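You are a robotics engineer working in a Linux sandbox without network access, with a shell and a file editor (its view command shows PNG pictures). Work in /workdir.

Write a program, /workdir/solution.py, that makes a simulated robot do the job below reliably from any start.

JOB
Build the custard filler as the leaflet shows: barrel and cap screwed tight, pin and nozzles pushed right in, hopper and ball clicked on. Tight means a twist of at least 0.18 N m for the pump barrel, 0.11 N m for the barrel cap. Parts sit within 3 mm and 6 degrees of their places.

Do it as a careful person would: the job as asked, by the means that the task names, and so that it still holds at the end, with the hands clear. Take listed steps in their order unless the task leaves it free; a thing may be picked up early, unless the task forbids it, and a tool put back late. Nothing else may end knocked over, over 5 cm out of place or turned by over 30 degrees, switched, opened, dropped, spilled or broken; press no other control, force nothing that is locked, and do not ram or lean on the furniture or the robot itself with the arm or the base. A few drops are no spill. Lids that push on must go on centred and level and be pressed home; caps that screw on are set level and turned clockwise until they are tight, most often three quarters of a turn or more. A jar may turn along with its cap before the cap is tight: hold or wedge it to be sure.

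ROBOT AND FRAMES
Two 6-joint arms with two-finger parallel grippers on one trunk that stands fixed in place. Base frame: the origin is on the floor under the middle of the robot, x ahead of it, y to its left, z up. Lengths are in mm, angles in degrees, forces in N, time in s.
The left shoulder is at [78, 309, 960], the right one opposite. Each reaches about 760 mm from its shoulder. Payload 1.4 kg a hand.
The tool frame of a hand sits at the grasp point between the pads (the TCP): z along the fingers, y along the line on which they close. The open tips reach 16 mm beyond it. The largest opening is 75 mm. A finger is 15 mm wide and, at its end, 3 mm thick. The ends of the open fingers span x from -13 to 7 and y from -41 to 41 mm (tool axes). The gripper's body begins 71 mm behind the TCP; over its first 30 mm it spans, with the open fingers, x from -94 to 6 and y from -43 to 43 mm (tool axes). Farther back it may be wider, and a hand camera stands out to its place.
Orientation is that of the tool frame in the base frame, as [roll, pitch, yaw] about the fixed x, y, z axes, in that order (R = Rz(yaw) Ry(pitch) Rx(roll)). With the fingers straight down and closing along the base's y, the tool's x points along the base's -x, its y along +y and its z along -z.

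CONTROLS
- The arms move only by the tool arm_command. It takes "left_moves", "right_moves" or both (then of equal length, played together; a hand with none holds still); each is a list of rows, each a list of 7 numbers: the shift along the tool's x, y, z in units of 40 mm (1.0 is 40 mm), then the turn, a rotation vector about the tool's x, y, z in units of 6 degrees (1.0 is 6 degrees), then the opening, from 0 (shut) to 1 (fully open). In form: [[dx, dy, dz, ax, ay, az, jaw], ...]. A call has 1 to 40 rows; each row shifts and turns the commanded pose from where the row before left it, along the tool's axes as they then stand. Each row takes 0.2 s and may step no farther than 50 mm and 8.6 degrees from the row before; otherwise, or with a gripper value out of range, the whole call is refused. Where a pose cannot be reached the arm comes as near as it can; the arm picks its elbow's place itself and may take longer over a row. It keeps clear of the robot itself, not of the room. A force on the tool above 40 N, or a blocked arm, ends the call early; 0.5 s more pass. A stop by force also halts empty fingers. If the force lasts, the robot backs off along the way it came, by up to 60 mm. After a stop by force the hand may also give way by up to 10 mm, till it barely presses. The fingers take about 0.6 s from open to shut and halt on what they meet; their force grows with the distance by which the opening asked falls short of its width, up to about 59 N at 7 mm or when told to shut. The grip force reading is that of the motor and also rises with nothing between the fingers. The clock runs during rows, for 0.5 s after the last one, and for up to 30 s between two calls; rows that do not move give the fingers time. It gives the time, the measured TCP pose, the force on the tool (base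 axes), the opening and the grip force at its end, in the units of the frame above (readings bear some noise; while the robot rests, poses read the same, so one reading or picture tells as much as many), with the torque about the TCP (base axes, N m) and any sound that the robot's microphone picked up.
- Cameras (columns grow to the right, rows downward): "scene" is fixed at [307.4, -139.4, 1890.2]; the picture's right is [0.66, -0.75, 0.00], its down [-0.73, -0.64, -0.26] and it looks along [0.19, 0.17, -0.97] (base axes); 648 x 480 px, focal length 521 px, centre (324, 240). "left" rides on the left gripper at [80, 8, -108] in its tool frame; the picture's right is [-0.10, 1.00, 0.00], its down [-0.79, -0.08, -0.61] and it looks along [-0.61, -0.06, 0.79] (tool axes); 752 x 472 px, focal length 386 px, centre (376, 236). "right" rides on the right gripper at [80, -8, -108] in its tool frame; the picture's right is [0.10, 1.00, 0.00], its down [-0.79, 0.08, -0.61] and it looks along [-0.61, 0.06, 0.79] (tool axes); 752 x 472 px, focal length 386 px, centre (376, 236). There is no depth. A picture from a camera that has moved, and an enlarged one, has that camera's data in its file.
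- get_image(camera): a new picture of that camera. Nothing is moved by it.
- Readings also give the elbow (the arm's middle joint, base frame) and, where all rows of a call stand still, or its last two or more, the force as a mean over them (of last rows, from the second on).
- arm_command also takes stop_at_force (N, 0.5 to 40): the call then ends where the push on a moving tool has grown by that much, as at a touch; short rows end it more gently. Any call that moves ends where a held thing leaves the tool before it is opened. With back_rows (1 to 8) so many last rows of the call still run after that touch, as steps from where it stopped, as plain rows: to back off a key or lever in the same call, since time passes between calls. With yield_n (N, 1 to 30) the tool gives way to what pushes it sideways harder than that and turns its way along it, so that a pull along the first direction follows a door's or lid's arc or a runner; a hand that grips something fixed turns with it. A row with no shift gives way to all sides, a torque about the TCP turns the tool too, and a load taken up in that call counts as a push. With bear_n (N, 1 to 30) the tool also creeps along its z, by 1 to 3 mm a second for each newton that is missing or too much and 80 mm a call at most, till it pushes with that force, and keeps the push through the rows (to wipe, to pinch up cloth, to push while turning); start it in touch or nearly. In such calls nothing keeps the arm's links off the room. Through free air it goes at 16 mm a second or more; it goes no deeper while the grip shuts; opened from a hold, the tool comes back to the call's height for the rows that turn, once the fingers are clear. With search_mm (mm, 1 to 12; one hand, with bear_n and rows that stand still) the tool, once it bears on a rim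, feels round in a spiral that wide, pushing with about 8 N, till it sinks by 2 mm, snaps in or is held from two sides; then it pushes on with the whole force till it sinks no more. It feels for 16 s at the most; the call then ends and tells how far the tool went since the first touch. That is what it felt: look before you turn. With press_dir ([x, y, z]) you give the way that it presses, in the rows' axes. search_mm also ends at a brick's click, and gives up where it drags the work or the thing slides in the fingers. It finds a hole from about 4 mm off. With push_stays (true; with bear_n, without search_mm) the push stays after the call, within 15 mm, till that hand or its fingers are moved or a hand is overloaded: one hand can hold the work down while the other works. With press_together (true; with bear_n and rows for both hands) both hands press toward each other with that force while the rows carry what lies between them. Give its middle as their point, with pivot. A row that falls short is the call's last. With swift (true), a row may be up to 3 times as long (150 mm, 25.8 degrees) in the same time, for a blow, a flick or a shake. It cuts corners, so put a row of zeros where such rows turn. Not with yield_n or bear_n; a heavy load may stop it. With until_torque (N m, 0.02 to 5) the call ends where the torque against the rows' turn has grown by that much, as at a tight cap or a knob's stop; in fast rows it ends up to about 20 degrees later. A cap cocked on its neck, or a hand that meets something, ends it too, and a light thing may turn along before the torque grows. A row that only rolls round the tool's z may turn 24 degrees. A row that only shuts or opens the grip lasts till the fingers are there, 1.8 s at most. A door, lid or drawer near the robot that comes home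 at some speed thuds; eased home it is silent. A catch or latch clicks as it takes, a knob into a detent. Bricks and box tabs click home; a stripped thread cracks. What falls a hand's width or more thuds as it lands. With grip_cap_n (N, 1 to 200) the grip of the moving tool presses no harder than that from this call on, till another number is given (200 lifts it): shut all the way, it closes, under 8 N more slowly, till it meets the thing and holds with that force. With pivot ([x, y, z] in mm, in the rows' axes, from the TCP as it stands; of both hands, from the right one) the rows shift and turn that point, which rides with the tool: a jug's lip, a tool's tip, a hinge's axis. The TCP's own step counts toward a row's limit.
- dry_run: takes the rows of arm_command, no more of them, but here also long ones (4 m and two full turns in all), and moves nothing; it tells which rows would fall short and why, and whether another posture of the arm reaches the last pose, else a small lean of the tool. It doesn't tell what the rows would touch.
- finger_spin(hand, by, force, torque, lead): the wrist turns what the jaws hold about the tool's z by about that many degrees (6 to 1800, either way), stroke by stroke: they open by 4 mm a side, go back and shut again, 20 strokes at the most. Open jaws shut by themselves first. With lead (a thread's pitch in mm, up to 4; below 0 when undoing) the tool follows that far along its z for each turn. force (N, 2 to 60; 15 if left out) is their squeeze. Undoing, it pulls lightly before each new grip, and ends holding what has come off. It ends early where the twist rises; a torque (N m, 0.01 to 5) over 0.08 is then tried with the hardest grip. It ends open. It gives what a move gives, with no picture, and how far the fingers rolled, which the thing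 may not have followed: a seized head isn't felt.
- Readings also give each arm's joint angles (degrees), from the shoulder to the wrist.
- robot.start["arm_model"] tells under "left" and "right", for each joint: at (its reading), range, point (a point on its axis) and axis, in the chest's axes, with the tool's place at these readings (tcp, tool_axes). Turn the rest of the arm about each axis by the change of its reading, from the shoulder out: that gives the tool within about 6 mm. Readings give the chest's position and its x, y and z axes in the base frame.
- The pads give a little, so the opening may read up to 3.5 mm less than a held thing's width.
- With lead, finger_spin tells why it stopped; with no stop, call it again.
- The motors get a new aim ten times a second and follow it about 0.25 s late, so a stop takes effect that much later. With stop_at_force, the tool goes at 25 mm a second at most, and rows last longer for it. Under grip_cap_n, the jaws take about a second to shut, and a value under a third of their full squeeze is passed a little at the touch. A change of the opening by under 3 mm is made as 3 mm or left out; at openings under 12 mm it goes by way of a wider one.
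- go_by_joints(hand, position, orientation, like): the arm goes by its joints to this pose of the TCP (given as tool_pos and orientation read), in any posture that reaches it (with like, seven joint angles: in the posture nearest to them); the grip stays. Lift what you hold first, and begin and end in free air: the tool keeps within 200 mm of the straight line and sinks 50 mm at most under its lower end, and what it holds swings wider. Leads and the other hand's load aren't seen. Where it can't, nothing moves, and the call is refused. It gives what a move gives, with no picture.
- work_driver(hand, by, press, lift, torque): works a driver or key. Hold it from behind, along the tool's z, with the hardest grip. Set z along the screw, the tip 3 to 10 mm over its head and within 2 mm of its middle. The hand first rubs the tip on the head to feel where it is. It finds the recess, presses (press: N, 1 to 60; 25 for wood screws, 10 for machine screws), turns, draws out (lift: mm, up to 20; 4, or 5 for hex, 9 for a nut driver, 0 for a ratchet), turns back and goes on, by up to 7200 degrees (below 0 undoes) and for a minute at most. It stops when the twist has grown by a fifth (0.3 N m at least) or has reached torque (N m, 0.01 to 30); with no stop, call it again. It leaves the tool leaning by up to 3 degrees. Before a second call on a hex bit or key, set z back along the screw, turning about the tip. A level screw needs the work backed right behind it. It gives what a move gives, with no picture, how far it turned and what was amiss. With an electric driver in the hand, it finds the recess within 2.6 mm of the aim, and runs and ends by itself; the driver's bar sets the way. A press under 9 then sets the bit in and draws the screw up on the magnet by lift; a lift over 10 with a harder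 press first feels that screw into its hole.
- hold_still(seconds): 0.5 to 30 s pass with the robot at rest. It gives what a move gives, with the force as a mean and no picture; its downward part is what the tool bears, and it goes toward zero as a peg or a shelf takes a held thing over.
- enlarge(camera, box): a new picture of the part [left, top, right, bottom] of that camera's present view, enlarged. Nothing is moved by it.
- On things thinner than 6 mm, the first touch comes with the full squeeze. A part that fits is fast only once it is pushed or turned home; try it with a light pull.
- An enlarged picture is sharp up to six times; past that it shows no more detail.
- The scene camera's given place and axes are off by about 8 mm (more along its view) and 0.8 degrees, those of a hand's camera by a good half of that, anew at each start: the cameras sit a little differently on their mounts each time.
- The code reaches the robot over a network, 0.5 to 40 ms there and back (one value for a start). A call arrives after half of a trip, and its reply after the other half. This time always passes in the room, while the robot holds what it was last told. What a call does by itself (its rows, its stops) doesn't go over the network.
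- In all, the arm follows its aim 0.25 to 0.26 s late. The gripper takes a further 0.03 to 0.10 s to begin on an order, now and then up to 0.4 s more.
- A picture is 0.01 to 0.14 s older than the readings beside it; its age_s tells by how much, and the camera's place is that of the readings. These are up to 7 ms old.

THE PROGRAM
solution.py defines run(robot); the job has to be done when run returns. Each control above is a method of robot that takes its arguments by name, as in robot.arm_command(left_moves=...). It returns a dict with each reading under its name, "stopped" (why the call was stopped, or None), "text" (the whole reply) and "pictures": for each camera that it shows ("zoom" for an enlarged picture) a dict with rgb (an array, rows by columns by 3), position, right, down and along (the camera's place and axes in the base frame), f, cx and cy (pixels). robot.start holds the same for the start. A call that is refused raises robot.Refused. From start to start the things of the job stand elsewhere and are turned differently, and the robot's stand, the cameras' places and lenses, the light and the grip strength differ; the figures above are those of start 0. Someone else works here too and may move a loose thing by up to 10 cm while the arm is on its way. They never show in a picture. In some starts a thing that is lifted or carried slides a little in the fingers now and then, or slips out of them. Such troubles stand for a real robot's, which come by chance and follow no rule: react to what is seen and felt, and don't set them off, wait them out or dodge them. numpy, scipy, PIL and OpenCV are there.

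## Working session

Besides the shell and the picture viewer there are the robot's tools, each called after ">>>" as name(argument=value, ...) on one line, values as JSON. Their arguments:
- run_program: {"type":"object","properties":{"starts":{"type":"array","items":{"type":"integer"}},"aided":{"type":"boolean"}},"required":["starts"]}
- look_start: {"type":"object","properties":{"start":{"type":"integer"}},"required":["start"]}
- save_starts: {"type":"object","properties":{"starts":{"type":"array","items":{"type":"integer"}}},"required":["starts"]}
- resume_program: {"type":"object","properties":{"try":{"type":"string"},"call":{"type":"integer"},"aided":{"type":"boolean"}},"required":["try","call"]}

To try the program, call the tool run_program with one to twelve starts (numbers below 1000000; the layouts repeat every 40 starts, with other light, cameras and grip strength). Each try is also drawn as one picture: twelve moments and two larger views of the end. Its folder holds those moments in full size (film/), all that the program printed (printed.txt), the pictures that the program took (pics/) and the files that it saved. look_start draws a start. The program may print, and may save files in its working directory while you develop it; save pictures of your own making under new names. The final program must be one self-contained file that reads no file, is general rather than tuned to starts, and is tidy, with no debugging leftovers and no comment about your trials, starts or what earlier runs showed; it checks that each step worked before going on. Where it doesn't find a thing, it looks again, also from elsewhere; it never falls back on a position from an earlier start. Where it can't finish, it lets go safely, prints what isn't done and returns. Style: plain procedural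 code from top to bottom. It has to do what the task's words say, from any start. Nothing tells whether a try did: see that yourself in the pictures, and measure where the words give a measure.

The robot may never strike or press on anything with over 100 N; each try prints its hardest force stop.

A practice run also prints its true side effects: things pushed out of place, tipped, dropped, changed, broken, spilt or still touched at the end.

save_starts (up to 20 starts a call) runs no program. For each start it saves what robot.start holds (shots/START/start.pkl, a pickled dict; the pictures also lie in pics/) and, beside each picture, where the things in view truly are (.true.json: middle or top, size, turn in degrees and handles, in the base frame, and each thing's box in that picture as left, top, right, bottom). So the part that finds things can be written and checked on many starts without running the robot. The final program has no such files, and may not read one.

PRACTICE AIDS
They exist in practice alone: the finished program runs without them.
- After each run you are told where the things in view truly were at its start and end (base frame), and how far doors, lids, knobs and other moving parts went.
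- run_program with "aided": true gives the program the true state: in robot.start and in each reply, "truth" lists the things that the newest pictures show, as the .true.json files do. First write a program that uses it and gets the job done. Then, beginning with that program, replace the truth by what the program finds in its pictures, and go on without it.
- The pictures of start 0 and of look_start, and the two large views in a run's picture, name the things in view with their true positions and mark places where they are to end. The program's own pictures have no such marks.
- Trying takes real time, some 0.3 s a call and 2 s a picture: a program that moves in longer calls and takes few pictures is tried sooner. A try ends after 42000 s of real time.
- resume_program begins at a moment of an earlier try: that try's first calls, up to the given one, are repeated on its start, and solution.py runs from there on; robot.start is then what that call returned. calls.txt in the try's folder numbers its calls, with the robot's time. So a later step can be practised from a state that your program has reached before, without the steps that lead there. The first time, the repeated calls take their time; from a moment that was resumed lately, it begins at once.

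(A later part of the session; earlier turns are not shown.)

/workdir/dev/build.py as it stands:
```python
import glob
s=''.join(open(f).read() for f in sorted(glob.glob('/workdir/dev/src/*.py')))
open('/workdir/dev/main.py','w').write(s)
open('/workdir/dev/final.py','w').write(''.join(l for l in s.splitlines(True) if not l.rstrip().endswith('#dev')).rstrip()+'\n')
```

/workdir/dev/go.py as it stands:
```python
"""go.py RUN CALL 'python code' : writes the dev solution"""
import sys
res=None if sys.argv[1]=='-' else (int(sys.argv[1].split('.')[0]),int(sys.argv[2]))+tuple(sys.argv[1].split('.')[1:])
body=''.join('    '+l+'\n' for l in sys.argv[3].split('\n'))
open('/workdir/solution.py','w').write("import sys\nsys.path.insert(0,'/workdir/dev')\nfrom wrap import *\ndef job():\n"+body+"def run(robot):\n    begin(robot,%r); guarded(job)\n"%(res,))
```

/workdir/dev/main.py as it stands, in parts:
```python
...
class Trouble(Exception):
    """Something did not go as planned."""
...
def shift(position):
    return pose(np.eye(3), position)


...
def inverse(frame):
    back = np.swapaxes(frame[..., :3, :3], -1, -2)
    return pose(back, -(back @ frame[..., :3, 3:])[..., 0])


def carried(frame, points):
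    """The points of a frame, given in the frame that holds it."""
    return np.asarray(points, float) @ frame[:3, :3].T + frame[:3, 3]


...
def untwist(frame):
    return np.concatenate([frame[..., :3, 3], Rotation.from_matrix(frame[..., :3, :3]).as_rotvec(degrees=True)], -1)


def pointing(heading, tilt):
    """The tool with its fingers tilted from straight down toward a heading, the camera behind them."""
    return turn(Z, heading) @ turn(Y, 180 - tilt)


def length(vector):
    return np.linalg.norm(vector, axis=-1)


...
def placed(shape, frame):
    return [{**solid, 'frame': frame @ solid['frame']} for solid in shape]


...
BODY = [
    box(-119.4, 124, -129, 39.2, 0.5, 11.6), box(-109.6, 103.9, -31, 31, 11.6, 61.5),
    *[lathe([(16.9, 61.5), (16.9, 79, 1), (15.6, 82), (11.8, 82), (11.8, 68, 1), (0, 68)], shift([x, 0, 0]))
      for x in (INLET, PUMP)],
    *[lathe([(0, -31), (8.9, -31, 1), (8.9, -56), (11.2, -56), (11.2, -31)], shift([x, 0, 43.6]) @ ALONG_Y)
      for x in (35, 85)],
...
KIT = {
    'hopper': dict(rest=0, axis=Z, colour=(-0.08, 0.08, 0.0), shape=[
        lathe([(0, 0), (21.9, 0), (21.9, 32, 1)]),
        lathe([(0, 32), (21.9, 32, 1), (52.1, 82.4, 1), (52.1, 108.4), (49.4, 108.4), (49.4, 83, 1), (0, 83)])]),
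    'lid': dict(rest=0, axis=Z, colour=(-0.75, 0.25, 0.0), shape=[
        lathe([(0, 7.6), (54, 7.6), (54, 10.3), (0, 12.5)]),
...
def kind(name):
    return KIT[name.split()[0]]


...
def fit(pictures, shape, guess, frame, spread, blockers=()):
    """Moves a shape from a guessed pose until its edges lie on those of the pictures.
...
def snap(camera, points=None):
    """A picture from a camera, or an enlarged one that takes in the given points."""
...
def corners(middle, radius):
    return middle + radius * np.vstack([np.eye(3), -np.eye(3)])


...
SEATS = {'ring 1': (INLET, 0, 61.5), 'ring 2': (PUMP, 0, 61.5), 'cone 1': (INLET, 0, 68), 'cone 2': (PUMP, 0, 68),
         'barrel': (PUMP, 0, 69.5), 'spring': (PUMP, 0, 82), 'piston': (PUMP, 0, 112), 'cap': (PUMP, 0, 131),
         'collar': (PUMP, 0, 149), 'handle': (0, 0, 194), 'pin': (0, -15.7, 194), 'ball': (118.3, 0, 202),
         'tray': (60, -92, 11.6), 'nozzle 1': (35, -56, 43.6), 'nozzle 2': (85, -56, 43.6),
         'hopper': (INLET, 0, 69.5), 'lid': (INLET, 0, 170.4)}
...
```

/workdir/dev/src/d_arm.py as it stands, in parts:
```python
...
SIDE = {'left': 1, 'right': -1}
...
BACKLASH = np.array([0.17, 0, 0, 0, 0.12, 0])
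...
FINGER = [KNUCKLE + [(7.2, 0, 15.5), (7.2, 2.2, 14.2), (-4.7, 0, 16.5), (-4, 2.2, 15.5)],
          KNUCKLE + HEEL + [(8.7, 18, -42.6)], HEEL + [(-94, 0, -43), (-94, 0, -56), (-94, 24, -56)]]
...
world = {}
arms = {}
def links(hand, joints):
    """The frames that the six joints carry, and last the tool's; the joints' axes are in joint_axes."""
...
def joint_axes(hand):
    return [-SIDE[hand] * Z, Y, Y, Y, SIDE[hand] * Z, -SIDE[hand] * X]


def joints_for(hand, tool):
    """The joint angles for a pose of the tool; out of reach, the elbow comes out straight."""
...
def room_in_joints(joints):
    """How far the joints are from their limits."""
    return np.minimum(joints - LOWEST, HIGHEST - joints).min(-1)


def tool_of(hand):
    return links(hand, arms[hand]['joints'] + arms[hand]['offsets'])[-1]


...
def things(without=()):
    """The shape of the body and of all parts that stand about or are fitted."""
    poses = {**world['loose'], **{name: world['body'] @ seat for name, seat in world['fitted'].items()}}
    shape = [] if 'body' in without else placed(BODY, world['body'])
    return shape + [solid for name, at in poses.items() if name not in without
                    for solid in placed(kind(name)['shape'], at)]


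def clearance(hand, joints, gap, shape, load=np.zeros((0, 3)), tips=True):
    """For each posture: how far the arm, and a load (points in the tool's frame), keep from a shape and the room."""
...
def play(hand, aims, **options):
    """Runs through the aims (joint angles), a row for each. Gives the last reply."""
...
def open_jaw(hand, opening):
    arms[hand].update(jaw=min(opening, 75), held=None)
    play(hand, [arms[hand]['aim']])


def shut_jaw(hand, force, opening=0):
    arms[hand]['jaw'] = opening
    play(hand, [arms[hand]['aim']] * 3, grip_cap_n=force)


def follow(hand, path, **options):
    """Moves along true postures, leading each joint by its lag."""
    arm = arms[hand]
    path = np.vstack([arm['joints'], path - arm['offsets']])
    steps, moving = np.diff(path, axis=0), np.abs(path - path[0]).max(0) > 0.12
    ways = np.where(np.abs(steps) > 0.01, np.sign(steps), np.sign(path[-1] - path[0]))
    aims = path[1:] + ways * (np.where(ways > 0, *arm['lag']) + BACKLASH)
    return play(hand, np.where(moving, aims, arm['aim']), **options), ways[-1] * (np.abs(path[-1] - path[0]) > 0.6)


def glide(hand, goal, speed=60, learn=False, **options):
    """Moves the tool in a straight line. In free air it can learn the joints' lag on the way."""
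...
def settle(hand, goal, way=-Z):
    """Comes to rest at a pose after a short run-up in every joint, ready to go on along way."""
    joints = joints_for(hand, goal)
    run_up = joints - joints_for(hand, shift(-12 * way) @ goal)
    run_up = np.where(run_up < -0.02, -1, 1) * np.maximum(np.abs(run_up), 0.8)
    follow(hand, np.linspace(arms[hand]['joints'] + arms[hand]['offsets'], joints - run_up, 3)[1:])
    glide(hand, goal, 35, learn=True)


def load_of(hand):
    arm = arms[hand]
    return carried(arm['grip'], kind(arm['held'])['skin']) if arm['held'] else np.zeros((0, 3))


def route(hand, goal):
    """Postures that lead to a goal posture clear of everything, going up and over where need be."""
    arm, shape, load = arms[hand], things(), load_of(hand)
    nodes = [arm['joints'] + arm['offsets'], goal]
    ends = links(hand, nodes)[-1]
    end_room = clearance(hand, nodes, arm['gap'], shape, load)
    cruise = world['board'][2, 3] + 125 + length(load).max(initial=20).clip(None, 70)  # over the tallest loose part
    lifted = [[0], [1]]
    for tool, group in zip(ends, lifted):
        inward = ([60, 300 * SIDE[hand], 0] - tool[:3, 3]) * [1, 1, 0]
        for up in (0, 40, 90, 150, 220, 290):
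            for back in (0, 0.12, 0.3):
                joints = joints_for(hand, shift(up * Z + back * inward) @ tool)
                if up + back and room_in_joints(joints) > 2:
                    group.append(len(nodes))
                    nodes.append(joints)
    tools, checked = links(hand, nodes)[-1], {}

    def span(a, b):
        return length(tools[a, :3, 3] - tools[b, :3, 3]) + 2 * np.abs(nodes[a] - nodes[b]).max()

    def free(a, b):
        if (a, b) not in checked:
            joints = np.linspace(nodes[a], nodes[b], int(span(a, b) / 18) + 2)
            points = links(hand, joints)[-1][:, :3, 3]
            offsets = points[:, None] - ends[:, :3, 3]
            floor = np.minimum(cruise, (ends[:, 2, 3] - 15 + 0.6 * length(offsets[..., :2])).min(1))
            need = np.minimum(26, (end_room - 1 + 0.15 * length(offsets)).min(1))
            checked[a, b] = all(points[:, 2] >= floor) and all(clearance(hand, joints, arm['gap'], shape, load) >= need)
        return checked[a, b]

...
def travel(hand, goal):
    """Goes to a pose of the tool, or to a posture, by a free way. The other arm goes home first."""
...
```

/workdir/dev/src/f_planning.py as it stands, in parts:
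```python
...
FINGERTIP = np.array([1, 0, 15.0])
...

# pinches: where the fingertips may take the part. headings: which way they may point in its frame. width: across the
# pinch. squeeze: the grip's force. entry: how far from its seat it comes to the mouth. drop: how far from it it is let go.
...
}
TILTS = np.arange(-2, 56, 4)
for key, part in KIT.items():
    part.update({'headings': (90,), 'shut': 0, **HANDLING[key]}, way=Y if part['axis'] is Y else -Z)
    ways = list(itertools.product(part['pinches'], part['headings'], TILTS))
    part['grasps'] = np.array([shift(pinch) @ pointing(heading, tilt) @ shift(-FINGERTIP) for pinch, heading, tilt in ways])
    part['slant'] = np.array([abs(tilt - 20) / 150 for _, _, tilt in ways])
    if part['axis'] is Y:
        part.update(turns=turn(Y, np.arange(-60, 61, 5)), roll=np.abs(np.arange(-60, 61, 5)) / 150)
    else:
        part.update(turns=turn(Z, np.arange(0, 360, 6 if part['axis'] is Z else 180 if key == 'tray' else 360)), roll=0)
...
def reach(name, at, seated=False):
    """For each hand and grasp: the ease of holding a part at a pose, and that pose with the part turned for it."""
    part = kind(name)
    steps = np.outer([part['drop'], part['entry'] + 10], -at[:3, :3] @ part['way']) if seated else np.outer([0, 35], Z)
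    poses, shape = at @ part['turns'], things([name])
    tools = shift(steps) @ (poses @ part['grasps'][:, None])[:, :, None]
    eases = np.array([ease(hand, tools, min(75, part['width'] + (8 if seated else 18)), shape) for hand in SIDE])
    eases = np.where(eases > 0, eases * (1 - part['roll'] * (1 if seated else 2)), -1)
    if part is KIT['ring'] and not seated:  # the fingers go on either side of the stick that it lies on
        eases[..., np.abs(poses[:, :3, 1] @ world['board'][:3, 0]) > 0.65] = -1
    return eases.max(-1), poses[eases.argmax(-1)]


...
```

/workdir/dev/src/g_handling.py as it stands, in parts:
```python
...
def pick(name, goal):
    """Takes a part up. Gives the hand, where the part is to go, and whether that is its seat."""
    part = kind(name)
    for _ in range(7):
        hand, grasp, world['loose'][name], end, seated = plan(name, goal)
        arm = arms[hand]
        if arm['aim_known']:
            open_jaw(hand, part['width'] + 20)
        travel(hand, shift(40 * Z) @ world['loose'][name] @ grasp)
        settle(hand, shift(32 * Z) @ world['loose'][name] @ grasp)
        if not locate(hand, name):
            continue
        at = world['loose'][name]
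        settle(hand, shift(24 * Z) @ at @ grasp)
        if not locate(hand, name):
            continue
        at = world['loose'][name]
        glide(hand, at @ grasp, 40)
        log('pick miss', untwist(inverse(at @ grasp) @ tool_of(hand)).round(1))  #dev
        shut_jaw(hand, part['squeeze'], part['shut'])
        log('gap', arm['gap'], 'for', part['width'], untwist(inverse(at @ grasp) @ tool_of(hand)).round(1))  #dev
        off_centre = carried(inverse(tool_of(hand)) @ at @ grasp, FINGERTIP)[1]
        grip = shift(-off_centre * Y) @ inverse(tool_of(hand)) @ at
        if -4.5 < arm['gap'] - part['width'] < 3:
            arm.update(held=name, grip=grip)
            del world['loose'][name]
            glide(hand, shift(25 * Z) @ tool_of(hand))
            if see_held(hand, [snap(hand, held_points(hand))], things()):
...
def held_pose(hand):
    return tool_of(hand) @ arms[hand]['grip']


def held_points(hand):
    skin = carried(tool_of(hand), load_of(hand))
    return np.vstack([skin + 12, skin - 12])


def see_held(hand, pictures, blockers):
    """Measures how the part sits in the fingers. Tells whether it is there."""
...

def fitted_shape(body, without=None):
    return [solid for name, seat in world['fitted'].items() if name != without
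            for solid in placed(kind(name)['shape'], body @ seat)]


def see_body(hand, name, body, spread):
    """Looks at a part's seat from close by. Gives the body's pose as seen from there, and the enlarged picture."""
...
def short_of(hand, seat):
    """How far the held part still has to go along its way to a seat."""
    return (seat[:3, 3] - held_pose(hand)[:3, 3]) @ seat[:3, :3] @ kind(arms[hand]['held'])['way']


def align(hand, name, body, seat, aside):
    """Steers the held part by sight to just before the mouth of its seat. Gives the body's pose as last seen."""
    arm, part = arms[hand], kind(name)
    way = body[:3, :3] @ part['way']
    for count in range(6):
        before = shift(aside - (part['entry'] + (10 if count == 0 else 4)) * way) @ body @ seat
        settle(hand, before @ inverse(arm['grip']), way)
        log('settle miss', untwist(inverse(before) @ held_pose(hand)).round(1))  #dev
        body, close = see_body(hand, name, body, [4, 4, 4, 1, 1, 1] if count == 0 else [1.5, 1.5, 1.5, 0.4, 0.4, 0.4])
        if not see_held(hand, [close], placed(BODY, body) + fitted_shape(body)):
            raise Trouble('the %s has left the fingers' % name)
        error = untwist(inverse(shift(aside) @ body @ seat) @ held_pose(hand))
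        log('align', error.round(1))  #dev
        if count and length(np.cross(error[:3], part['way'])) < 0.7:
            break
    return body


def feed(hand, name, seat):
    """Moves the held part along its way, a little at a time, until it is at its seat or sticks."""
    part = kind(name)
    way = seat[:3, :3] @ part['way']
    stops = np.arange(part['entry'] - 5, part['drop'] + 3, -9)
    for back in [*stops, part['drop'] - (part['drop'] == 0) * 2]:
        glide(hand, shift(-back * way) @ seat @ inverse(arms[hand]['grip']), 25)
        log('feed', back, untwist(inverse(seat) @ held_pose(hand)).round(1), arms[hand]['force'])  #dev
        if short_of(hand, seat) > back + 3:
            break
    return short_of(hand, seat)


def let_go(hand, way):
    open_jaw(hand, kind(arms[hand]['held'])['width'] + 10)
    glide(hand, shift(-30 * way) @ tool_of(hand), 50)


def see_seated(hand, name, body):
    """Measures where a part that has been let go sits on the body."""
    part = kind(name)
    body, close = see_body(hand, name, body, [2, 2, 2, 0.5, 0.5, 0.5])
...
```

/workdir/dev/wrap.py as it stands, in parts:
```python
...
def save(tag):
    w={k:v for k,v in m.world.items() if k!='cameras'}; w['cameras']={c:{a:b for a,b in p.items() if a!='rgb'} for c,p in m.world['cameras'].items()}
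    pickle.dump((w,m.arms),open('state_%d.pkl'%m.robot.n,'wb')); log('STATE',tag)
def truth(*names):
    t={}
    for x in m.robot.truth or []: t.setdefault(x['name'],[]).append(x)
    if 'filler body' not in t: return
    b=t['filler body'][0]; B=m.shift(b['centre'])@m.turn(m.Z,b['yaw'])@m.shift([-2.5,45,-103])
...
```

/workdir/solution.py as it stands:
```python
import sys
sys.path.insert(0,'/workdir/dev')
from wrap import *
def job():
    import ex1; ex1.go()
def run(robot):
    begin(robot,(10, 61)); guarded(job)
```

```bash
cd /workdir/dev; python3 - <<'E'
s=open('src/f_planning.py').read()
a=s.index('# pinches:');b=s.index('TILTS =')
s=s[:a]+'''# pinches: where the lowest corner of the fingers may take the part. headings: which way they may point in its frame.
# width: across the pinch. squeeze: the grip's force. entry: how far from its seat the part comes to the mouth.
# drop: how far from its seat it is let go.
HANDLING = {
    'ring': dict(pinches=[(x, 0, 2.5) for x in (-21, 21)], width=5.5, squeeze=12, entry=20.5, drop=17.5),
    'cone': dict(pinches=[(0, 0, 14)], width=11.2, squeeze=20, entry=14, drop=2),
    'barrel': dict(pinches=[(0, 0, 50)], width=43.6, squeeze=20, entry=12.5, drop=0),
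    'spring': dict(pinches=[(0, 0, 17)], width=31.5, squeeze=10, entry=63, drop=48),
    'piston': dict(pinches=[(0, 0, 52)], width=11.8, squeeze=25, entry=33, drop=2),
    'cap': dict(pinches=[(0, 0, 3)], width=55, squeeze=25, entry=54, drop=0),
    'collar': dict(pinches=[(0, 0, 3)], width=25.8, squeeze=25, entry=36, drop=3),
    'handle': dict(pinches=[(118.3, 0, 9.5)], headings=(70, 90, 110, 250, 270, 290), width=7.8, squeeze=60, entry=20, drop=0),
    'pin': dict(pinches=[(0, -8, -8)], width=17.4, squeeze=60, entry=42, drop=0),
    'ball': dict(pinches=[(0, 0, 4)], width=32.4, squeeze=40, entry=15, drop=0),
    'tray': dict(pinches=[(x, 0, 5) for x in (-48.3, 48.3)], headings=(90, 270), width=2.2, squeeze=30, entry=5, drop=1),
    'nozzle': dict(pinches=[(0, -8, -8)], width=19.8, squeeze=60, entry=23, drop=0),
    'hopper': dict(pinches=[(x, 0, 86) for x in (-50.7, 50.7)], width=2.7, squeeze=40, entry=12.5, drop=0),
    'lid': dict(pinches=[(0, 0, 15)], width=22.5, squeeze=30, entry=8, drop=1),
}
'''+s[b:]
s=s.replace("'shut': 0, ","")
s=s.replace("    part['grasps'] = np.array([shift(pinch) @ pointing(heading, tilt) @ shift(-FINGERTIP) for pinch, heading, tilt in ways])\n","    part['grasps'] = np.array([grasp_at(*way) for way in ways])\n")
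s=s.replace("TILTS = np.arange(-2, 56, 4)\n",'''TILTS = np.arange(-2, 56, 4)


def grasp_at(pinch, heading, tilt):
    tool = pointing(heading, tilt) @ shift(-FINGERTIP)
    return shift(pinch - Z * carried(tool, FINGER[0])[:, 2].min()) @ tool


''')
a=s.index("    if part is KIT['ring']");b=s.index("    return eases.max(-1)")
s=s[:a]+s[b:]
open('src/f_planning.py','w').write(s)

s=open('src/d_arm.py').read()
s=s.replace('''def shut_jaw(hand, force, opening=0):
    arms[hand]['jaw'] = opening
''','''def shut_jaw(hand, force):
    arms[hand]['jaw'] = 0
''')
s=s.replace("    return play(hand, np.where(moving, aims, arm['aim']), **options), ways[-1]","    return play(hand, np.where(moving, [*aims, aims[-1]], arm['aim']), **options), ways[-1]")
s=s.replace('''def load_of(hand):''','''def levers(hand, point):
    """How far a point of the hand moves for a degree of each joint, and about which axes it turns."""
    frames = links(hand, arms[hand]['joints'] + arms[hand]['offsets'])
    axes = np.array([frame[:3, :3] @ axis for frame, axis in zip(frames, joint_axes(hand))])
    return np.radians(np.cross(axes, point - np.array(frames[:6])[:, :3, 3])), axes


def trim(hand, point, target):
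    """Sets the wrist so that the shoulder alone will bring a point of the tool down onto a target.

    Joints at rest stay stuck, which makes this finer than a move of the whole arm. Tells whether it was right already.
    """
    arm, extra = arms[hand], np.zeros(6)
    for count in range(7):
        here = carried(tool_of(hand), point)
        moves, needed = levers(hand, here)[0], np.zeros(6)
        needed[[1, 3, 4]] = np.linalg.solve(moves[[1, 3, 4]].T, target - here)
        misses = length(moves[:, :2]) * np.abs(needed) * [0, 0, 0, 1, 1, 0]
        log('    trim', (needed * length(moves[:, :2]))[3:5].round(2))  #dev
        if misses.max() < 0.45 + 0.05 * count:
            return count == 0
        if count == 0:
            ways = np.where(needed < 0, -1, 1)
            lags = np.where(ways > 0, *arm['lag']) + BACKLASH
        extra += 0.6 * needed * (count > 0) * (misses > 0.35)
        goal = arm['joints'] + needed + extra
        aims = [goal - ways * (lags + 0.7), goal + ways * (lags - 0.7)] + [goal + ways * lags] * 2
        play(hand, np.where(misses > 0.35, aims, arm['aim']))
    return False


def load_of(hand):''')
open('src/d_arm.py','w').write(s)

s=open('src/g_handling.py').read()
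s=s.replace("shut_jaw(hand, part['squeeze'], part['shut'])","shut_jaw(hand, part['squeeze'])")
s=s.replace("open_jaw(hand, part['width'] + 20)","open_jaw(hand, part['width'] + 18)")
a=s.index('def align(');b=s.index('def let_go(')
s=s[:a]+'''def align(hand, name, body, seat, aside):
    """Steers the held part by sight to just before the mouth of its seat. Gives the body's pose as last seen."""
    arm, part = arms[hand], kind(name)
    way, settled = body[:3, :3] @ part['way'], False
    for count in range(7):
        mouth = shift(aside - part['entry'] * way) @ body @ seat
        if not settled:
            settle(hand, shift(-(8 if count else 12) * way) @ mouth @ inverse(arm['grip']), way)
        elif part['way'][2] and trim(hand, arm['grip'][:3, 3], mouth[:3, 3]):
            break
        body, close = see_body(hand, name, body, [4, 4, 4, 1, 1, 1] if count == 0 else [1.5, 1.5, 1.5, 0.4, 0.4, 0.4])
        if not see_held(hand, [close], placed(BODY, body) + fitted_shape(body)):
            raise Trouble('the %s has left the fingers' % name)
        error = untwist(inverse(shift(aside - part['entry'] * way) @ body @ seat) @ held_pose(hand))
        log('align', error.round(1))  #dev
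        off = length(np.cross(error[:3], part['way']))
        settled = off < (4 if part['way'][2] else 1.2) and length(error[3:]) < 2 and 4 < -error[:3] @ part['way'] < 13
        if settled and not part['way'][2]:
            break
    return body


def feed(hand, name, seat):
    """Moves the held part along its way, a little at a time, until it is at its seat or sticks."""
    arm, part = arms[hand], kind(name)
    way, last = seat[:3, :3] @ part['way'], part['drop'] or -2
    for count, back in enumerate([*np.arange(part['entry'] - 6, last + 3, -10), last]):
        if count == 0 and part['way'][2]:
            lower = (short_of(hand, seat) - back) / (levers(hand, held_pose(hand)[:3, 3])[0][1] @ way)
            play(hand, arm['aim'] + np.outer([0.4, 0.75, 1, 1], np.eye(6)[1] * lower))
        else:
            glide(hand, shift(-back * way) @ seat @ inverse(arm['grip']), 35)
        log('feed', back, untwist(inverse(seat) @ held_pose(hand)).round(1), arms[hand]['force'])  #dev
        if short_of(hand, seat) > back + 4:
            break
    return short_of(hand, seat)


'''+s[b:]
open('src/g_handling.py','w').write(s)
E
python3 build.py; python3 go.py 10 61 "for n in list(m.SEATS)[:5]: m.put_in(n)"
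```

```text
(no output)
```

>>> resume_program(try="010_start0", call=61, aided=true)

```text
start 0: the program ran to its end; ended at 137 s after 43 calls; force stops 0; side effects: cf seal0 is still touched; picture: runs/015_start0/film.png
truly, at the start (base frame, mm): filler body middle [510.0, 40.0, 855.0], turned -91.0 degrees; valve cone middle [428.0, 288.0, 764.0], turned -91.0 degrees; seal ring middle [429.0, 448.0, 763.0], turned -91.0 degrees; valve cone middle [427.0, 228.0, 764.0], turned -91.0 degrees; seal ring middle [428.0, 363.0, 763.0], turned -91.0 degrees; return spring middle [558.0, -153.0, 767.0], turned -91.0 degrees; piston middle [517.0, 258.0, 788.0], turned -91.0 degrees; dose collar middle [558.0, -223.0, 759.0], turned -91.0 degrees; pump handle middle [642.0, -334.0, 776.0], turned -91.0 degrees; pivot pin middle [460.0, -307.0, 772.0], turned -91.0 degrees; drip catcher middle [643.0, -184.0, 761.0], turned -91.0 degrees; filling nozzle middle [458.0, -162.0, 772.0], turned -91.0 degrees; filling nozzle middle [458.0, -232.0, 772.0], turned -91.0 degrees; hopper top middle [628.0, 276.0, 767.0], turned -91.0 degrees; pump barrel middle [519.0, 438.0, 789.0], turned -91.0 degrees; barrel cap middle [518.0, 348.0, 761.0], turned -91.0 degrees
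truly, at the end (base frame, mm): filler body middle [510.0, 40.0, 855.0], turned -91.0 degrees; valve cone middle [428.0, 288.0, 764.0], turned -91.0 degrees; seal ring middle [430.0, 449.0, 791.0], turned -91.0 degrees; valve cone middle [427.0, 228.0, 764.0], turned -91.0 degrees; seal ring middle [556.0, 122.0, 818.0], turned -163.0 degrees; return spring middle [558.0, -153.0, 767.0], turned -91.0 degrees; piston middle [517.0, 258.0, 788.0], turned -91.0 degrees; dose collar middle [558.0, -223.0, 759.0], turned -91.0 degrees; pump handle middle [642.0, -334.0, 776.0], turned -91.0 degrees; pivot pin middle [460.0, -307.0, 772.0], turned -91.0 degrees; drip catcher middle [643.0, -184.0, 761.0], turned -91.0 degrees; filling nozzle middle [458.0, -162.0, 772.0], turned -91.0 degrees; filling nozzle middle [458.0, -232.0, 772.0], turned -91.0 degrees; hopper top middle [628.0, 276.0, 767.0], turned -91.0 degrees; pump barrel middle [519.0, 438.0, 789.0], turned -91.0 degrees; barrel cap middle [518.0, 348.0, 761.0], turned -91.0 degrees
^^^^^^^^^^^^^^^^^^^^^^^^^^^^^^^^^
  File "/workdir/dev/main.py", line 670, in route
    raise Trouble('there is no free way for the %s arm' % hand)
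main.Trouble: there is no free way for the left arm
```

```bash
cd /workdir/dev; cat > lg.sh <<'E'
#!/bin/bash
# lg.sh RUN [grep -v pattern]
cat /workdir/runs/$(printf %03d ${1%.*})_start$( [[ $1 == *.* ]] && echo ${1#*.} || echo '*')/dev.txt | grep -v "${2:-    glide}" | sed 's/ r[0-9]*\]/]/; s/  */ /g; s/\[ /[/g; s/ \]/]/g'
E
chmod +x lg.sh; ./lg.sh 15 | head -90
```

```text
[61 86s] grasp ring 1 left tilt 22 1.15 1.11
[67 95s] fit ring [67] q 0.76 d [-6.8 -3.4 1.1 0.1 0.2 0.]
[70 98s] fit ring [70] q 0.75 d [-0. -0. -0.2 0.3 0.2 0.]
[71 99s] pick miss [0.5 0.5 -0.1 0.2 -0.2 0.]
[72 102s] gap 6.5 for 5.5 [0.5 -0.4 -0.1 0.2 -0.4 -0.2]
[74 103s] fit ring [74] q 0.65 d [-0.7 0.5 -0.2 -0.3 0.5 0.]
[78 111s] fit body [78] q 0.66 d [-4. -0.5 1.1 -0.4 -0.2 0.]
[79 111s] fit body [78, 79] q 0.65 d [-0.2 -0.4 0.1 -0.2 0.1 0.1]
[79 111s] fit ring [79] q 0.57 d [-0. -0.1 0.3 0. -0.4 -0.]
[79 111s] align [4.1 2.1 12.2 1.2 0.1 -0.3]
[82 114s] fit body [82] q 0.64 d [0.1 0.2 -1.1 0. -0.1 -0.1]
[83 114s] fit body [82, 83] q 0.57 d [0. 0.2 1.8 -0. 0.3 -0.1]
[83 114s] fit ring [83] q 0.56 d [0.1 0. -0. 0.1 0. -0.]
[83 114s] align [1.7 -0.6 8.2 0.1 -0.2 0.]
[83 114s] trim [-2.16 1.8]
[84 116s] trim [-0.1 -0.15]
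[85 116s] fit body [85] q 0.64 d [-0.5 0.2 -0.5 0.2 -0.2 0.]
[86 116s] fit body [85, 86] q 0.63 d [-0.2 -0.4 0.2 -0.3 0.1 0.1]
[86 116s] fit ring [86] q 0.56 d [0. 0. -0.1 -0. 0.1 0.]
[86 116s] align [0.7 1.2 4.7 0.4 0.4 0.6]
[86 116s] trim [0.32 0.45]
[87 117s] feed 17.5 [0.4 -0.3 19.1 -0.1 0.7 0.7] [-3.3 0.2 0.9]
[91 120s] fit body [91] q 0.66 d [0.7 0.3 0.4 0.4 0. -0.]
[92 120s] fit body [91, 92] q 0.66 d [-0.4 -0.5 0.3 -0.2 0.1 0.1]
[92 120s] fit ring [92] q 0.66 d [-0.2 -0.7 0.8 0.5 -0.2 0.]
[92 120s] SEATED ring 1 0.66 [-0.2 -0.6 0.8 0.5 -0.2 0.]
[92 120s] TRUTH body [510.0, 40.0, 855.0] -91.0 [('seal ring', [-80.0, -0.0, 66.0], 0)]
[92 120s] STATE ring 1
[92 120s] grasp ring 2 left tilt 34 1.15 1.08
[97 129s] fit ring [97] q 0.72 d [-6. 1.7 0.7 0.4 0.4 -0.]
[100 132s] fit ring [100] q 0.72 d [-0.4 0. -0. 0.2 0.1 0.]
[101 133s] pick miss [0.8 1.1 0. -0.3 0.1 0.1]
[102 135s] gap 6.8 for 5.5 [0.7 1.5 0.2 -0.4 -0.1 0.1]
[104 137s] fit ring [104] q 0.59 d [-0. -0.6 -0.4 -0.1 0.2 0.1]
[104 137s] Traceback (most recent call last):
 File "/workdir/dev/wrap.py", line 64, in guarded
 try: f()
 ~^^
 File "solution.py", line 5, in job
 for n in list(m.SEATS)[:5]: m.put_in(n)
 ~~~~~~~~^^^
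 File "/workdir/dev/main.py", line 1214, in put_in
 travel(hand, shift(-(part['entry'] + 24) * way) @ end @ inverse(arms[hand]['grip']))
 ~~~~~~^^^^^^^^^^^^^^^^^^^^^^^^^^^^^^^^^^^^^^^^^^^^^^^^^^^^^^^^^^^^^^^^^^^^^^^^^^^^^^
 File "/workdir/dev/main.py", line 681, in travel
 stops, path = route(hand, goal if goal is HOME else joints_for(hand, goal)), []
 ~~~~~^^^^^^^^^^^^^^^^^^^^^^^^^^^^^^^^^^^^^^^^^^^^^^^^^^^^^^^^
 File "/workdir/dev/main.py", line 670, in route
 raise Trouble('there is no free way for the %s arm' % hand)
main.Trouble: there is no free way for the left arm
```

```bash
cd /workdir/dev; python3 - <<'E'
s=open('src/d_arm.py').read()
s=s.replace("np.maximum(np.abs(run_up), 0.8)","np.maximum(np.abs(run_up), [0.45, 0.8, 0.8, 0.8, 0.8, 0.8])")
a=s.index("        inward = ([60");b=s.index("    tools, checked")
s=s[:a]+'''        inward = ([60, 300 * SIDE[hand], 0] - tool[:3, 3]) * [1, 1, 0]
        for up in (0, 40, 90, 150, 220, 290):
            for aside in (0 * Z, 0.12 * inward, 0.3 * inward, -0.3 * inward, 60 * backward(tool)):
                joints = joints_for(hand, shift(up * Z + aside) @ tool)
                if up + length(aside) and room_in_joints(joints) > 2:
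                    group.append(len(nodes))
                    nodes.append(joints)
'''+s[b:]
a=s.index("    def free(a, b):");b=s.index("    raise Trouble('there is no free way")
s=s[:a]+'''    def free(a, b, widening):
        """Whether the way is high enough, and clear by a margin that widens with the distance from both ends."""
        if (a, b) not in checked:
            joints = np.linspace(nodes[a], nodes[b], int(span(a, b) / 18) + 2)
            points = links(hand, joints)[-1][:, :3, 3]
            offsets = points[:, None] - ends[:, :3, 3]
            floor = np.minimum(cruise, (ends[:, 2, 3] - 15 + 0.6 * length(offsets[..., :2])).min(1))
            gaps = clearance(hand, joints, arm['gap'], shape, load) if all(points[:, 2] >= floor) else -np.inf
            checked[a, b] = gaps, length(offsets)
        gaps, from_ends = checked[a, b]
        return np.all(gaps >= np.minimum(26, (end_room - 2 + widening * from_ends).min(1)))

    ways = sorted((span(0, a) + span(a, b) + span(b, 1), a, b) for a in lifted[0] for b in lifted[1])
    for widening, (_, a, b) in itertools.product((0.15, 0.06, 0), ways):
        if all(free(i, j, widening) for i, j in ((0, a), (b, 1), (a, b)) if i != j):
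            return [nodes[k] for k in dict.fromkeys([0, a, b, 1])]
'''+s[b:]
s=s.replace('''def load_of(hand):''','''def backward(tool):
    """The level direction from the fingers toward the camera's side."""
    direction = (tool[:3, 0] - tool[:3, 2]) * [1, 1, 0]
    return direction / length(direction)


def load_of(hand):''')
open('src/d_arm.py','w').write(s)

s=open('src/g_handling.py').read()
a=s.index('def fitted_shape(')
s=s[:a]+'''def assembly(without=None):
    """The shape of the parts that are fitted."""
    return [solid for name, seat in world['fitted'].items() if name != without
            for solid in placed(kind(name)['shape'], world['body'] @ seat)]


def see_body(hand, name, wide=1.5):
    """Measures the body's pose as seen from close by a part's seat. Gives an enlarged picture of that place."""
    mouth = world['body'] @ shift(SEATS[name] - kind(name)['entry'] * kind(name)['way'])
    held = placed(kind(name)['shape'], held_pose(hand)) if arms[hand]['held'] else []
    points = corners(mouth[:3, 3], 35)
    pictures = [snap(hand), snap(hand, np.vstack([points, held_points(hand)]) if held else points)]
    for count, spread in ((1, wide), (2, 1)):
        world['body'], quality = fit(pictures[:count], BODY, world['body'], mouth, [spread] * 3 + [spread / 4] * 3,
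                                     held + assembly())
    return pictures[1]


def come_near(hand, name, tool):
    """Goes to a pose near a part's seat, given in the body's frame, after a look from farther off."""
    for back in (45, 20, 0):
        off = shift(back * (backward(world['body'] @ tool) + 0.5 * Z)) @ world['body'] @ tool
        joints = joints_for(hand, off)
        if room_in_joints(joints) > 3 and clearance(hand, [joints], arms[hand]['gap'], things(), load_of(hand))[0] > 8:
            break
    travel(hand, off)
    see_body(hand, name, 5)
    travel(hand, world['body'] @ tool)


def short_of(hand, seat):
    """How far the held part still has to go along its way to a seat in the body's frame."""
    return (seat[:3, 3] - (inverse(world['body']) @ held_pose(hand))[:3, 3]) @ kind(arms[hand]['held'])['way']


def tool_before(hand, seat, back):
    """The tool's pose when the held part is that far from a seat in the body's frame."""
    return world['body'] @ shift(-back * kind(arms[hand]['held'])['way']) @ seat @ inverse(arms[hand]['grip'])


def align(hand, name, seat):
    """Steers the held part by sight to just before the mouth of its seat."""
    arm, part, settled = arms[hand], kind(name), False
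    for count in range(7):
        mouth = tool_before(hand, seat, part['entry']) @ arm['grip']
        if not settled:
            settle(hand, tool_before(hand, seat, part['entry'] + 9), world['body'][:3, :3] @ part['way'])
        elif trim(hand, arm['grip'][:3, 3], mouth[:3, 3]):
            return
        close = see_body(hand, name)
        if not see_held(hand, [close], placed(BODY, world['body']) + assembly()):
            raise Trouble('the %s has left the fingers' % name)
        error = untwist(inverse(world['body'] @ seat) @ held_pose(hand))
        log('align', error.round(1))  #dev
        off = length(np.cross(error[:3], part['way']))
        settled = off < (4 if part['way'][2] else 1.2) and length(error[3:]) < 2
        settled &= 3 < short_of(hand, seat) - part['entry'] < 14
        if settled and not part['way'][2]:
            return


def feed(hand, name, seat):
    """Moves the held part along its way, a little at a time, until it is at its seat or sticks."""
    arm, part = arms[hand], kind(name)
    last = part['drop'] or -2
    for count, back in enumerate([*np.arange(part['entry'] - 6, last + 3, -10), last]):
        if count == 0 and part['way'][2]:
            lower = (back - short_of(hand, seat)) / levers(hand, held_pose(hand)[:3, 3])[0][1, 2]
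            play(hand, arm['aim'] + np.outer([0.4, 0.75, 1, 1], np.eye(6)[1] * lower))
        else:
            glide(hand, tool_before(hand, seat, back), 35)
        log('feed', back, untwist(inverse(world['body'] @ seat) @ held_pose(hand)).round(1), arms[hand]['force'])  #dev
        if short_of(hand, seat) > back + 4:
            break
    return short_of(hand, seat)


def let_go(hand, way):
    open_jaw(hand, kind(arms[hand]['held'])['width'] + 10)
    glide(hand, shift(-30 * way) @ tool_of(hand), 50)


def see_seated(hand, name):
    """Measures where a part that has been let go sits on the body."""
    part, close = kind(name), see_body(hand, name, 2)
    guess = world['body'] @ shift(SEATS[name])
    at, quality = fit([close], part['shape'], guess, guess @ shift(part['middle']), [1.5, 1.5, 3, 2, 2, 1],
                      placed(BODY, world['body']) + assembly(name))
    log('SEATED', name, round(quality, 2), untwist(inverse(guess) @ at).round(1))  #dev
    return inverse(world['body']) @ at


def put_in(name):
    part = kind(name)
    goal = world['body'] @ shift(SEATS[name])
    hand, end, seated = pick(name, goal)
    seat = inverse(world['body']) @ end
    come_near(hand, name, inverse(world['body']) @ tool_before(hand, seat, part['entry'] + 20))
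    align(hand, name, seat)
    left = feed(hand, name, seat)
    snap(hand, held_points(hand))  #dev
    save('fed ' + name)  #dev
    let_go(hand, world['body'][:3, :3] @ part['way'])
    world['fitted'][name] = shift(SEATS[name])
    see_seated(hand, name)
    truth()  #dev
    save(name)  #dev


'''
open('src/g_handling.py','w').write(s)
E
python3 build.py; python3 go.py 15 92 "for n in list(m.SEATS)[1:5]: m.put_in(n)"
```

```text
(no output)
```

>>> resume_program(try="015_start0", call=92, aided=true)

```text
start 0: the program ran to its end; ended at 329 s after 193 calls; force stops 0; side effects: none; picture: runs/016_start0/film.png
truly, at the start (base frame, mm): filler body middle [510.0, 40.0, 855.0], turned -91.0 degrees; valve cone middle [428.0, 288.0, 764.0], turned -91.0 degrees; seal ring middle [429.0, 448.0, 763.0], turned -91.0 degrees; valve cone middle [427.0, 228.0, 764.0], turned -91.0 degrees; seal ring middle [428.0, 363.0, 763.0], turned -91.0 degrees; return spring middle [558.0, -153.0, 767.0], turned -91.0 degrees; piston middle [517.0, 258.0, 788.0], turned -91.0 degrees; dose collar middle [558.0, -223.0, 759.0], turned -91.0 degrees; pump handle middle [642.0, -334.0, 776.0], turned -91.0 degrees; pivot pin middle [460.0, -307.0, 772.0], turned -91.0 degrees; drip catcher middle [643.0, -184.0, 761.0], turned -91.0 degrees; filling nozzle middle [458.0, -162.0, 772.0], turned -91.0 degrees; filling nozzle middle [458.0, -232.0, 772.0], turned -91.0 degrees; hopper top middle [628.0, 276.0, 767.0], turned -91.0 degrees; pump barrel middle [519.0, 438.0, 789.0], turned -91.0 degrees; barrel cap middle [518.0, 348.0, 761.0], turned -91.0 degrees
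truly, at the end (base frame, mm): filler body middle [510.0, 40.0, 855.0], turned -91.0 degrees; valve cone middle [439.0, 285.0, 764.0], turned -89.0 degrees; seal ring middle [554.0, -28.0, 828.0], turned -169.0 degrees; valve cone middle [551.0, 123.0, 836.0], turned -95.0 degrees; seal ring middle [556.0, 122.0, 818.0], turned -163.0 degrees; return spring middle [558.0, -153.0, 767.0], turned -91.0 degrees; piston middle [517.0, 258.0, 788.0], turned -91.0 degrees; dose collar middle [558.0, -223.0, 759.0], turned -91.0 degrees; pump handle middle [642.0, -334.0, 776.0], turned -91.0 degrees; pivot pin middle [460.0, -307.0, 772.0], turned -91.0 degrees; drip catcher middle [643.0, -184.0, 761.0], turned -91.0 degrees; filling nozzle middle [458.0, -162.0, 772.0], turned -91.0 degrees; filling nozzle middle [458.0, -232.0, 772.0], turned -91.0 degrees; hopper top middle [628.0, 276.0, 767.0], turned -91.0 degrees; pump barrel middle [519.0, 438.0, 789.0], turned -91.0 degrees; barrel cap middle [518.0, 348.0, 761.0], turned -91.0 degrees
ame, goal)
                        ~~~~^^^^^^^^^^^^
  File "/workdir/dev/main.py", line 1115, in pick
    raise Trouble('the %s cannot be taken up' % name)
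main.Trouble: the cone 2 cannot be taken up
```

```bash
cd /workdir/dev; ./lg.sh 16 "    glide\|fit body" | head -120
```

```text
[92 120s] grasp ring 2 left tilt 34 1.15 1.08
[97 129s] fit ring [97] q 0.72 d [-6.1 2. 0.7 0.5 0.4 -0.]
[100 132s] fit ring [100] q 0.72 d [-0.3 -0.4 -0.5 0.2 0.1 -0.]
[101 134s] pick miss [0.5 0.9 -0.6 -0.1 0.2 0.]
[102 136s] gap 6.5 for 5.5 [0.2 0.7 -0. -0.1 -0. -0.]
[104 137s] fit ring [104] q 0.58 d [-0.3 -0.8 -0.8 -1. 0.4 0.6]
[112 148s] fit ring [112] q 0.65 d [0.4 -0. -0.8 0.3 0.4 -0.3]
[112 148s] align [-3.1 -0.3 29.8 -0.8 -0.4 0.4]
[112 148s] trim [-2.95 -2.99]
[113 150s] trim [-2.56 1.81]
[114 152s] trim [-1.12 0.66]
[115 153s] trim [0.7 -0.26]
[116 154s] trim [1.22 -0.21]
[117 156s] trim [3.54 -0.2]
[118 157s] trim [-2.31 -0.19]
[121 158s] fit ring [121] q 0.65 d [0.1 0.1 0.1 0.5 -0.1 -0.3]
[121 158s] align [1. 0. 24.2 -0.3 -1.4 0.7]
[121 158s] trim [-0.6 0.9]
[122 160s] trim [-1.02 -0.02]
[123 161s] trim [0.66 -0.51]
[124 163s] trim [0.19 -0.62]
[125 164s] trim [1.34 0.11]
[126 165s] trim [1.85 0.3]
[127 167s] trim [-2. 0.46]
[130 168s] fit ring [130] q 0.65 d [0. 0. 0. 0.2 0. -0.1]
[130 168s] align [0.5 -0.3 20.4 -0.1 -1.2 1.1]
[134 171s] fit ring [134] q 0.63 d [0. -0. -0.1 -0. 0. -0.]
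[134 171s] align [-2.1 -2.3 26.9 0.1 0.3 0.5]
[134 171s] trim [-4.11 -1.49]
[135 172s] trim [1.91 0.68]
[136 174s] trim [-3.43 1.26]
[137 175s] trim [-1.12 -0.43]
[138 176s] trim [-2.1 -0.32]
[139 178s] trim [0.91 -0.39]
[140 179s] trim [1.75 0.08]
[143 180s] fit ring [143] q 0.64 d [0. 0. 0.1 -0.1 0.1 0.1]
[143 180s] align [2.1 2.4 34.4 0.3 -0.4 -0.3]
[143 180s] trim [0.09 1.12]
[144 182s] trim [-0.04 0.76]
[145 183s] trim [0.09 -0.3]
[147 183s] fit ring [147] q 0.65 d [-0.1 0. 0.1 0. -0. 0.]
[147 183s] align [0.4 2.6 33.1 0.4 0.1 -0.1]
[147 183s] trim [0.3 -0.56]
[148 185s] trim [0.59 0.47]
[149 186s] trim [-0.03 0.46]
[151 186s] fit ring [151] q 0.64 d [0. -0. -0.1 0. -0. -0.]
[151 186s] align [1.4 2.7 36.6 0.5 -0.1 -0.2]
[152 188s] feed 17.5 [-0.3 -2.6 23.7 -1.4 0.5 -0.2] [-4.8 3.4 -0.7]
[153 188s] STATE fed ring 2
[157 191s] fit ring [157] q 0.51 d [-0.2 -1. 11.7 12.2 -1.5 0.]
[157 191s] SEATED ring 2 0.51 [-0.1 -0.2 11.5 12.2 -1.5 0.]
[157 191s] TRUTH body [510.0, 40.0, 855.0] -91.0 [('seal ring', [70.0, 0.0, 77.0], 14), ('seal ring', [-80.0, -0.0, 66.0], 0)]
[157 191s] STATE ring 2
[157 191s] grasp cone 1 left tilt 22 1.15 1.1
[162 200s] fit cone [162] q 0.65 d [-2.9 2.1 1.2 0. 0.2 0.]
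[165 203s] fit cone [165] q 0.62 d [-0.4 -0.3 0.2 0. 0.2 -0.]
[166 204s] pick miss [0.1 -0.2 -0.1 0.1 0.1 -0.2]
[167 207s] gap 10.9 for 11.2 [0.3 -0.3 0.7 0.2 -0.2 -0.3]
[169 208s] fit cone [169] q 0.48 d [-1.5 0. 2.8 -0. 4.2 0.]
[177 215s] fit cone [177] q 0.50 d [-0. -0. 0.1 -0. -0.1 0.]
[177 215s] align [0.7 0.9 25.7 0.3 -0.1 0.2]
[177 215s] trim [-1.56 0.25]
[178 217s] trim [-1.03 0.38]
[179 218s] trim [0.22 -0.25]
[181 218s] fit cone [181] q 0.51 d [0. 0. 0. 0.1 -0.2 -0.]
[181 218s] align [0.6 1.5 20.6 0.8 0.4 0.5]
[181 218s] trim [0.09 0.03]
[182 220s] feed 8 [1.1 2.6 14.1 0.6 0.4 0.5] [-2.2 1.2 2.3]
[183 220s] STATE fed cone 1
[187 222s] fit cone [187] q 0.22 d [-0.1 -1.3 -3.3 -2.1 4.3 0.]
[187 222s] SEATED cone 1 0.22 [-0.8 -1.7 -3.2 -2.1 4.3 0.]
[187 222s] TRUTH body [510.0, 40.0, 855.0] -91.0 [('valve cone', [-81.0, -5.0, 84.0], 51), ('seal ring', [70.0, 0.0, 76.0], 14), ('seal ring', [-80.0, -0.0, 66.0], 0)]
[187 222s] STATE cone 1
[187 222s] grasp cone 2 left tilt 46 1.13 1.1
[192 231s] fit cone [192] q 0.58 d [-2. 1.5 -0.1 0.1 0.1 -0.]
[195 233s] fit cone [195] q 0.57 d [-0.4 0.3 -0. 0. 0.1 -0.]
[196 235s] pick miss [-0.6 -0.8 -0.6 0.2 0.2 -0.2]
[197 237s] gap 10.7 for 11.2 [1.2 -1.7 0.5 -0.1 0.2 -0.3]
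[199 238s] fit cone [199] q 0.41 d [0.3 0. -0.1 0. -0.1 -0.]
[199 238s] fit cone [199] q 0.39 d [0.3 0.1 -0.2 0.1 -0.1 -0.1]
[201 240s] grasp cone 2 left tilt 46 1.13 1.1
[206 245s] fit cone [206] q 0.56 d [0.4 -1.1 0.3 0.1 0.1 0.]
[209 248s] fit cone [209] q 0.57 d [-0.2 0.3 -0.1 0.1 0. 0.]
[210 249s] pick miss [0.6 -0.3 0.7 0. 0.3 -0.2]
[211 251s] gap 10.9 for 11.2 [1.9 -1.1 1.6 0.1 0.4 -0.2]
[213 253s] fit cone [213] q 0.39 d [0.2 0. -0.2 -0. -0.2 0.]
[213 253s] fit cone [213] q 0.38 d [0.3 0. -0.2 0. -0.3 -0.]
[215 255s] grasp cone 2 left tilt 46 1.13 1.1
[220 260s] fit cone [220] q 0.57 d [1.3 -0.7 0.1 0.1 0.1 -0.]
[223 262s] fit cone [223] q 0.57 d [0.1 0. -0.3 0. 0.1 0.]
[224 264s] pick miss [-0.5 -0.3 0.5 -0.1 0.1 0.]
[225 266s] gap 10.9 for 11.2 [1.1 -0.7 0.8 0.2 -0. 0.2]
[227 267s] fit cone [227] q 0.41 d [0.7 0. -0.7 0.4 -0.3 -0.4]
[227 267s] fit cone [227] q 0.41 d [0.8 0.1 -0.8 0.5 -0.3 -0.5]
[229 269s] grasp cone 2 left tilt 46 1.13 1.1
[234 274s] fit cone [234] q 0.57 d [2.4 -0.4 0.2 0.1 0.1 0.]
[237 276s] fit cone [237] q 0.58 d [-0.2 0.5 0. 0. 0. -0.]
[238 278s] pick miss [0.2 -1.1 1.6 -0. 0.1 -0.1]
[239 281s] gap 10.9 for 11.2 [0.7 -1.2 1.7 -0. 0.2 -0.1]
[241 282s] fit cone [241] q 0.41 d [0.2 0. -0.1 0.2 -0.5 -0.2]
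[241 282s] fit cone [241] q 0.38 d [0.2 0.1 -0.1 0.3 -0.4 -0.3]
[243 284s] grasp cone 2 left tilt 46 1.13 1.1
[248 289s] fit cone [248] q 0.59 d [2. -0.7 0.2 0. 0. -0.]
[251 291s] fit cone [251] q 0.58 d [-0.1 0.2 -0.2 0. 0. -0.]
[252 293s] pick miss [-0.2 1. 0.2 -0. -0. -0.1]
[253 295s] gap 10.9 for 11.2 [-0.3 1.3 0.3 -0. -0. -0.]
[255 296s] fit cone [255] q 0.41 d [0.2 0. -0.1 -0.9 -0.3 1.]
[255 296s] fit cone [255] q 0.41 d [0.2 -0.1 -0.2 -1.1 -0.4 1.1]
[257 299s] grasp cone 2 left tilt 46 1.13 1.1
[262 303s] fit cone [262] q 0.59 d [3.3 -0.3 0.1 0. 0. -0.]
[265 306s] fit cone [265] q 0.56 d [0.2 -0.4 -0.2 0. 0. 0.]
[266 308s] pick miss [-0.2 -0.7 -0.7 -0.2 -0. -0.]
[267 310s] gap 10.7 for 11.2 [0.7 -1.2 -0.1 -0. 0.1 -0.2]
[269 311s] fit cone [269] q 0.40 d [0.7 0. -0.4 -0. -0.6 0.]
[269 311s] fit cone [269] q 0.40 d [0.8 0. -0.6 -0.1 -0.7 0.]
[271 313s] grasp cone 2 left tilt 46 1.14 1.1
[276 318s] fit cone [276] q 0.58 d [1.6 -0.2 0. 0.1 0. 0.]
[279 321s] fit cone [279] q 0.57 d [-0.7 0.3 -0.8 0. 0. -0.]
[280 322s] pick miss [-1.5 -0.3 0.7 -0. 0.1 0.5]
[281 325s] gap 10.9 for 11.2 [-1.4 -0.9 1.5 0.1 -0.1 0.6]
```

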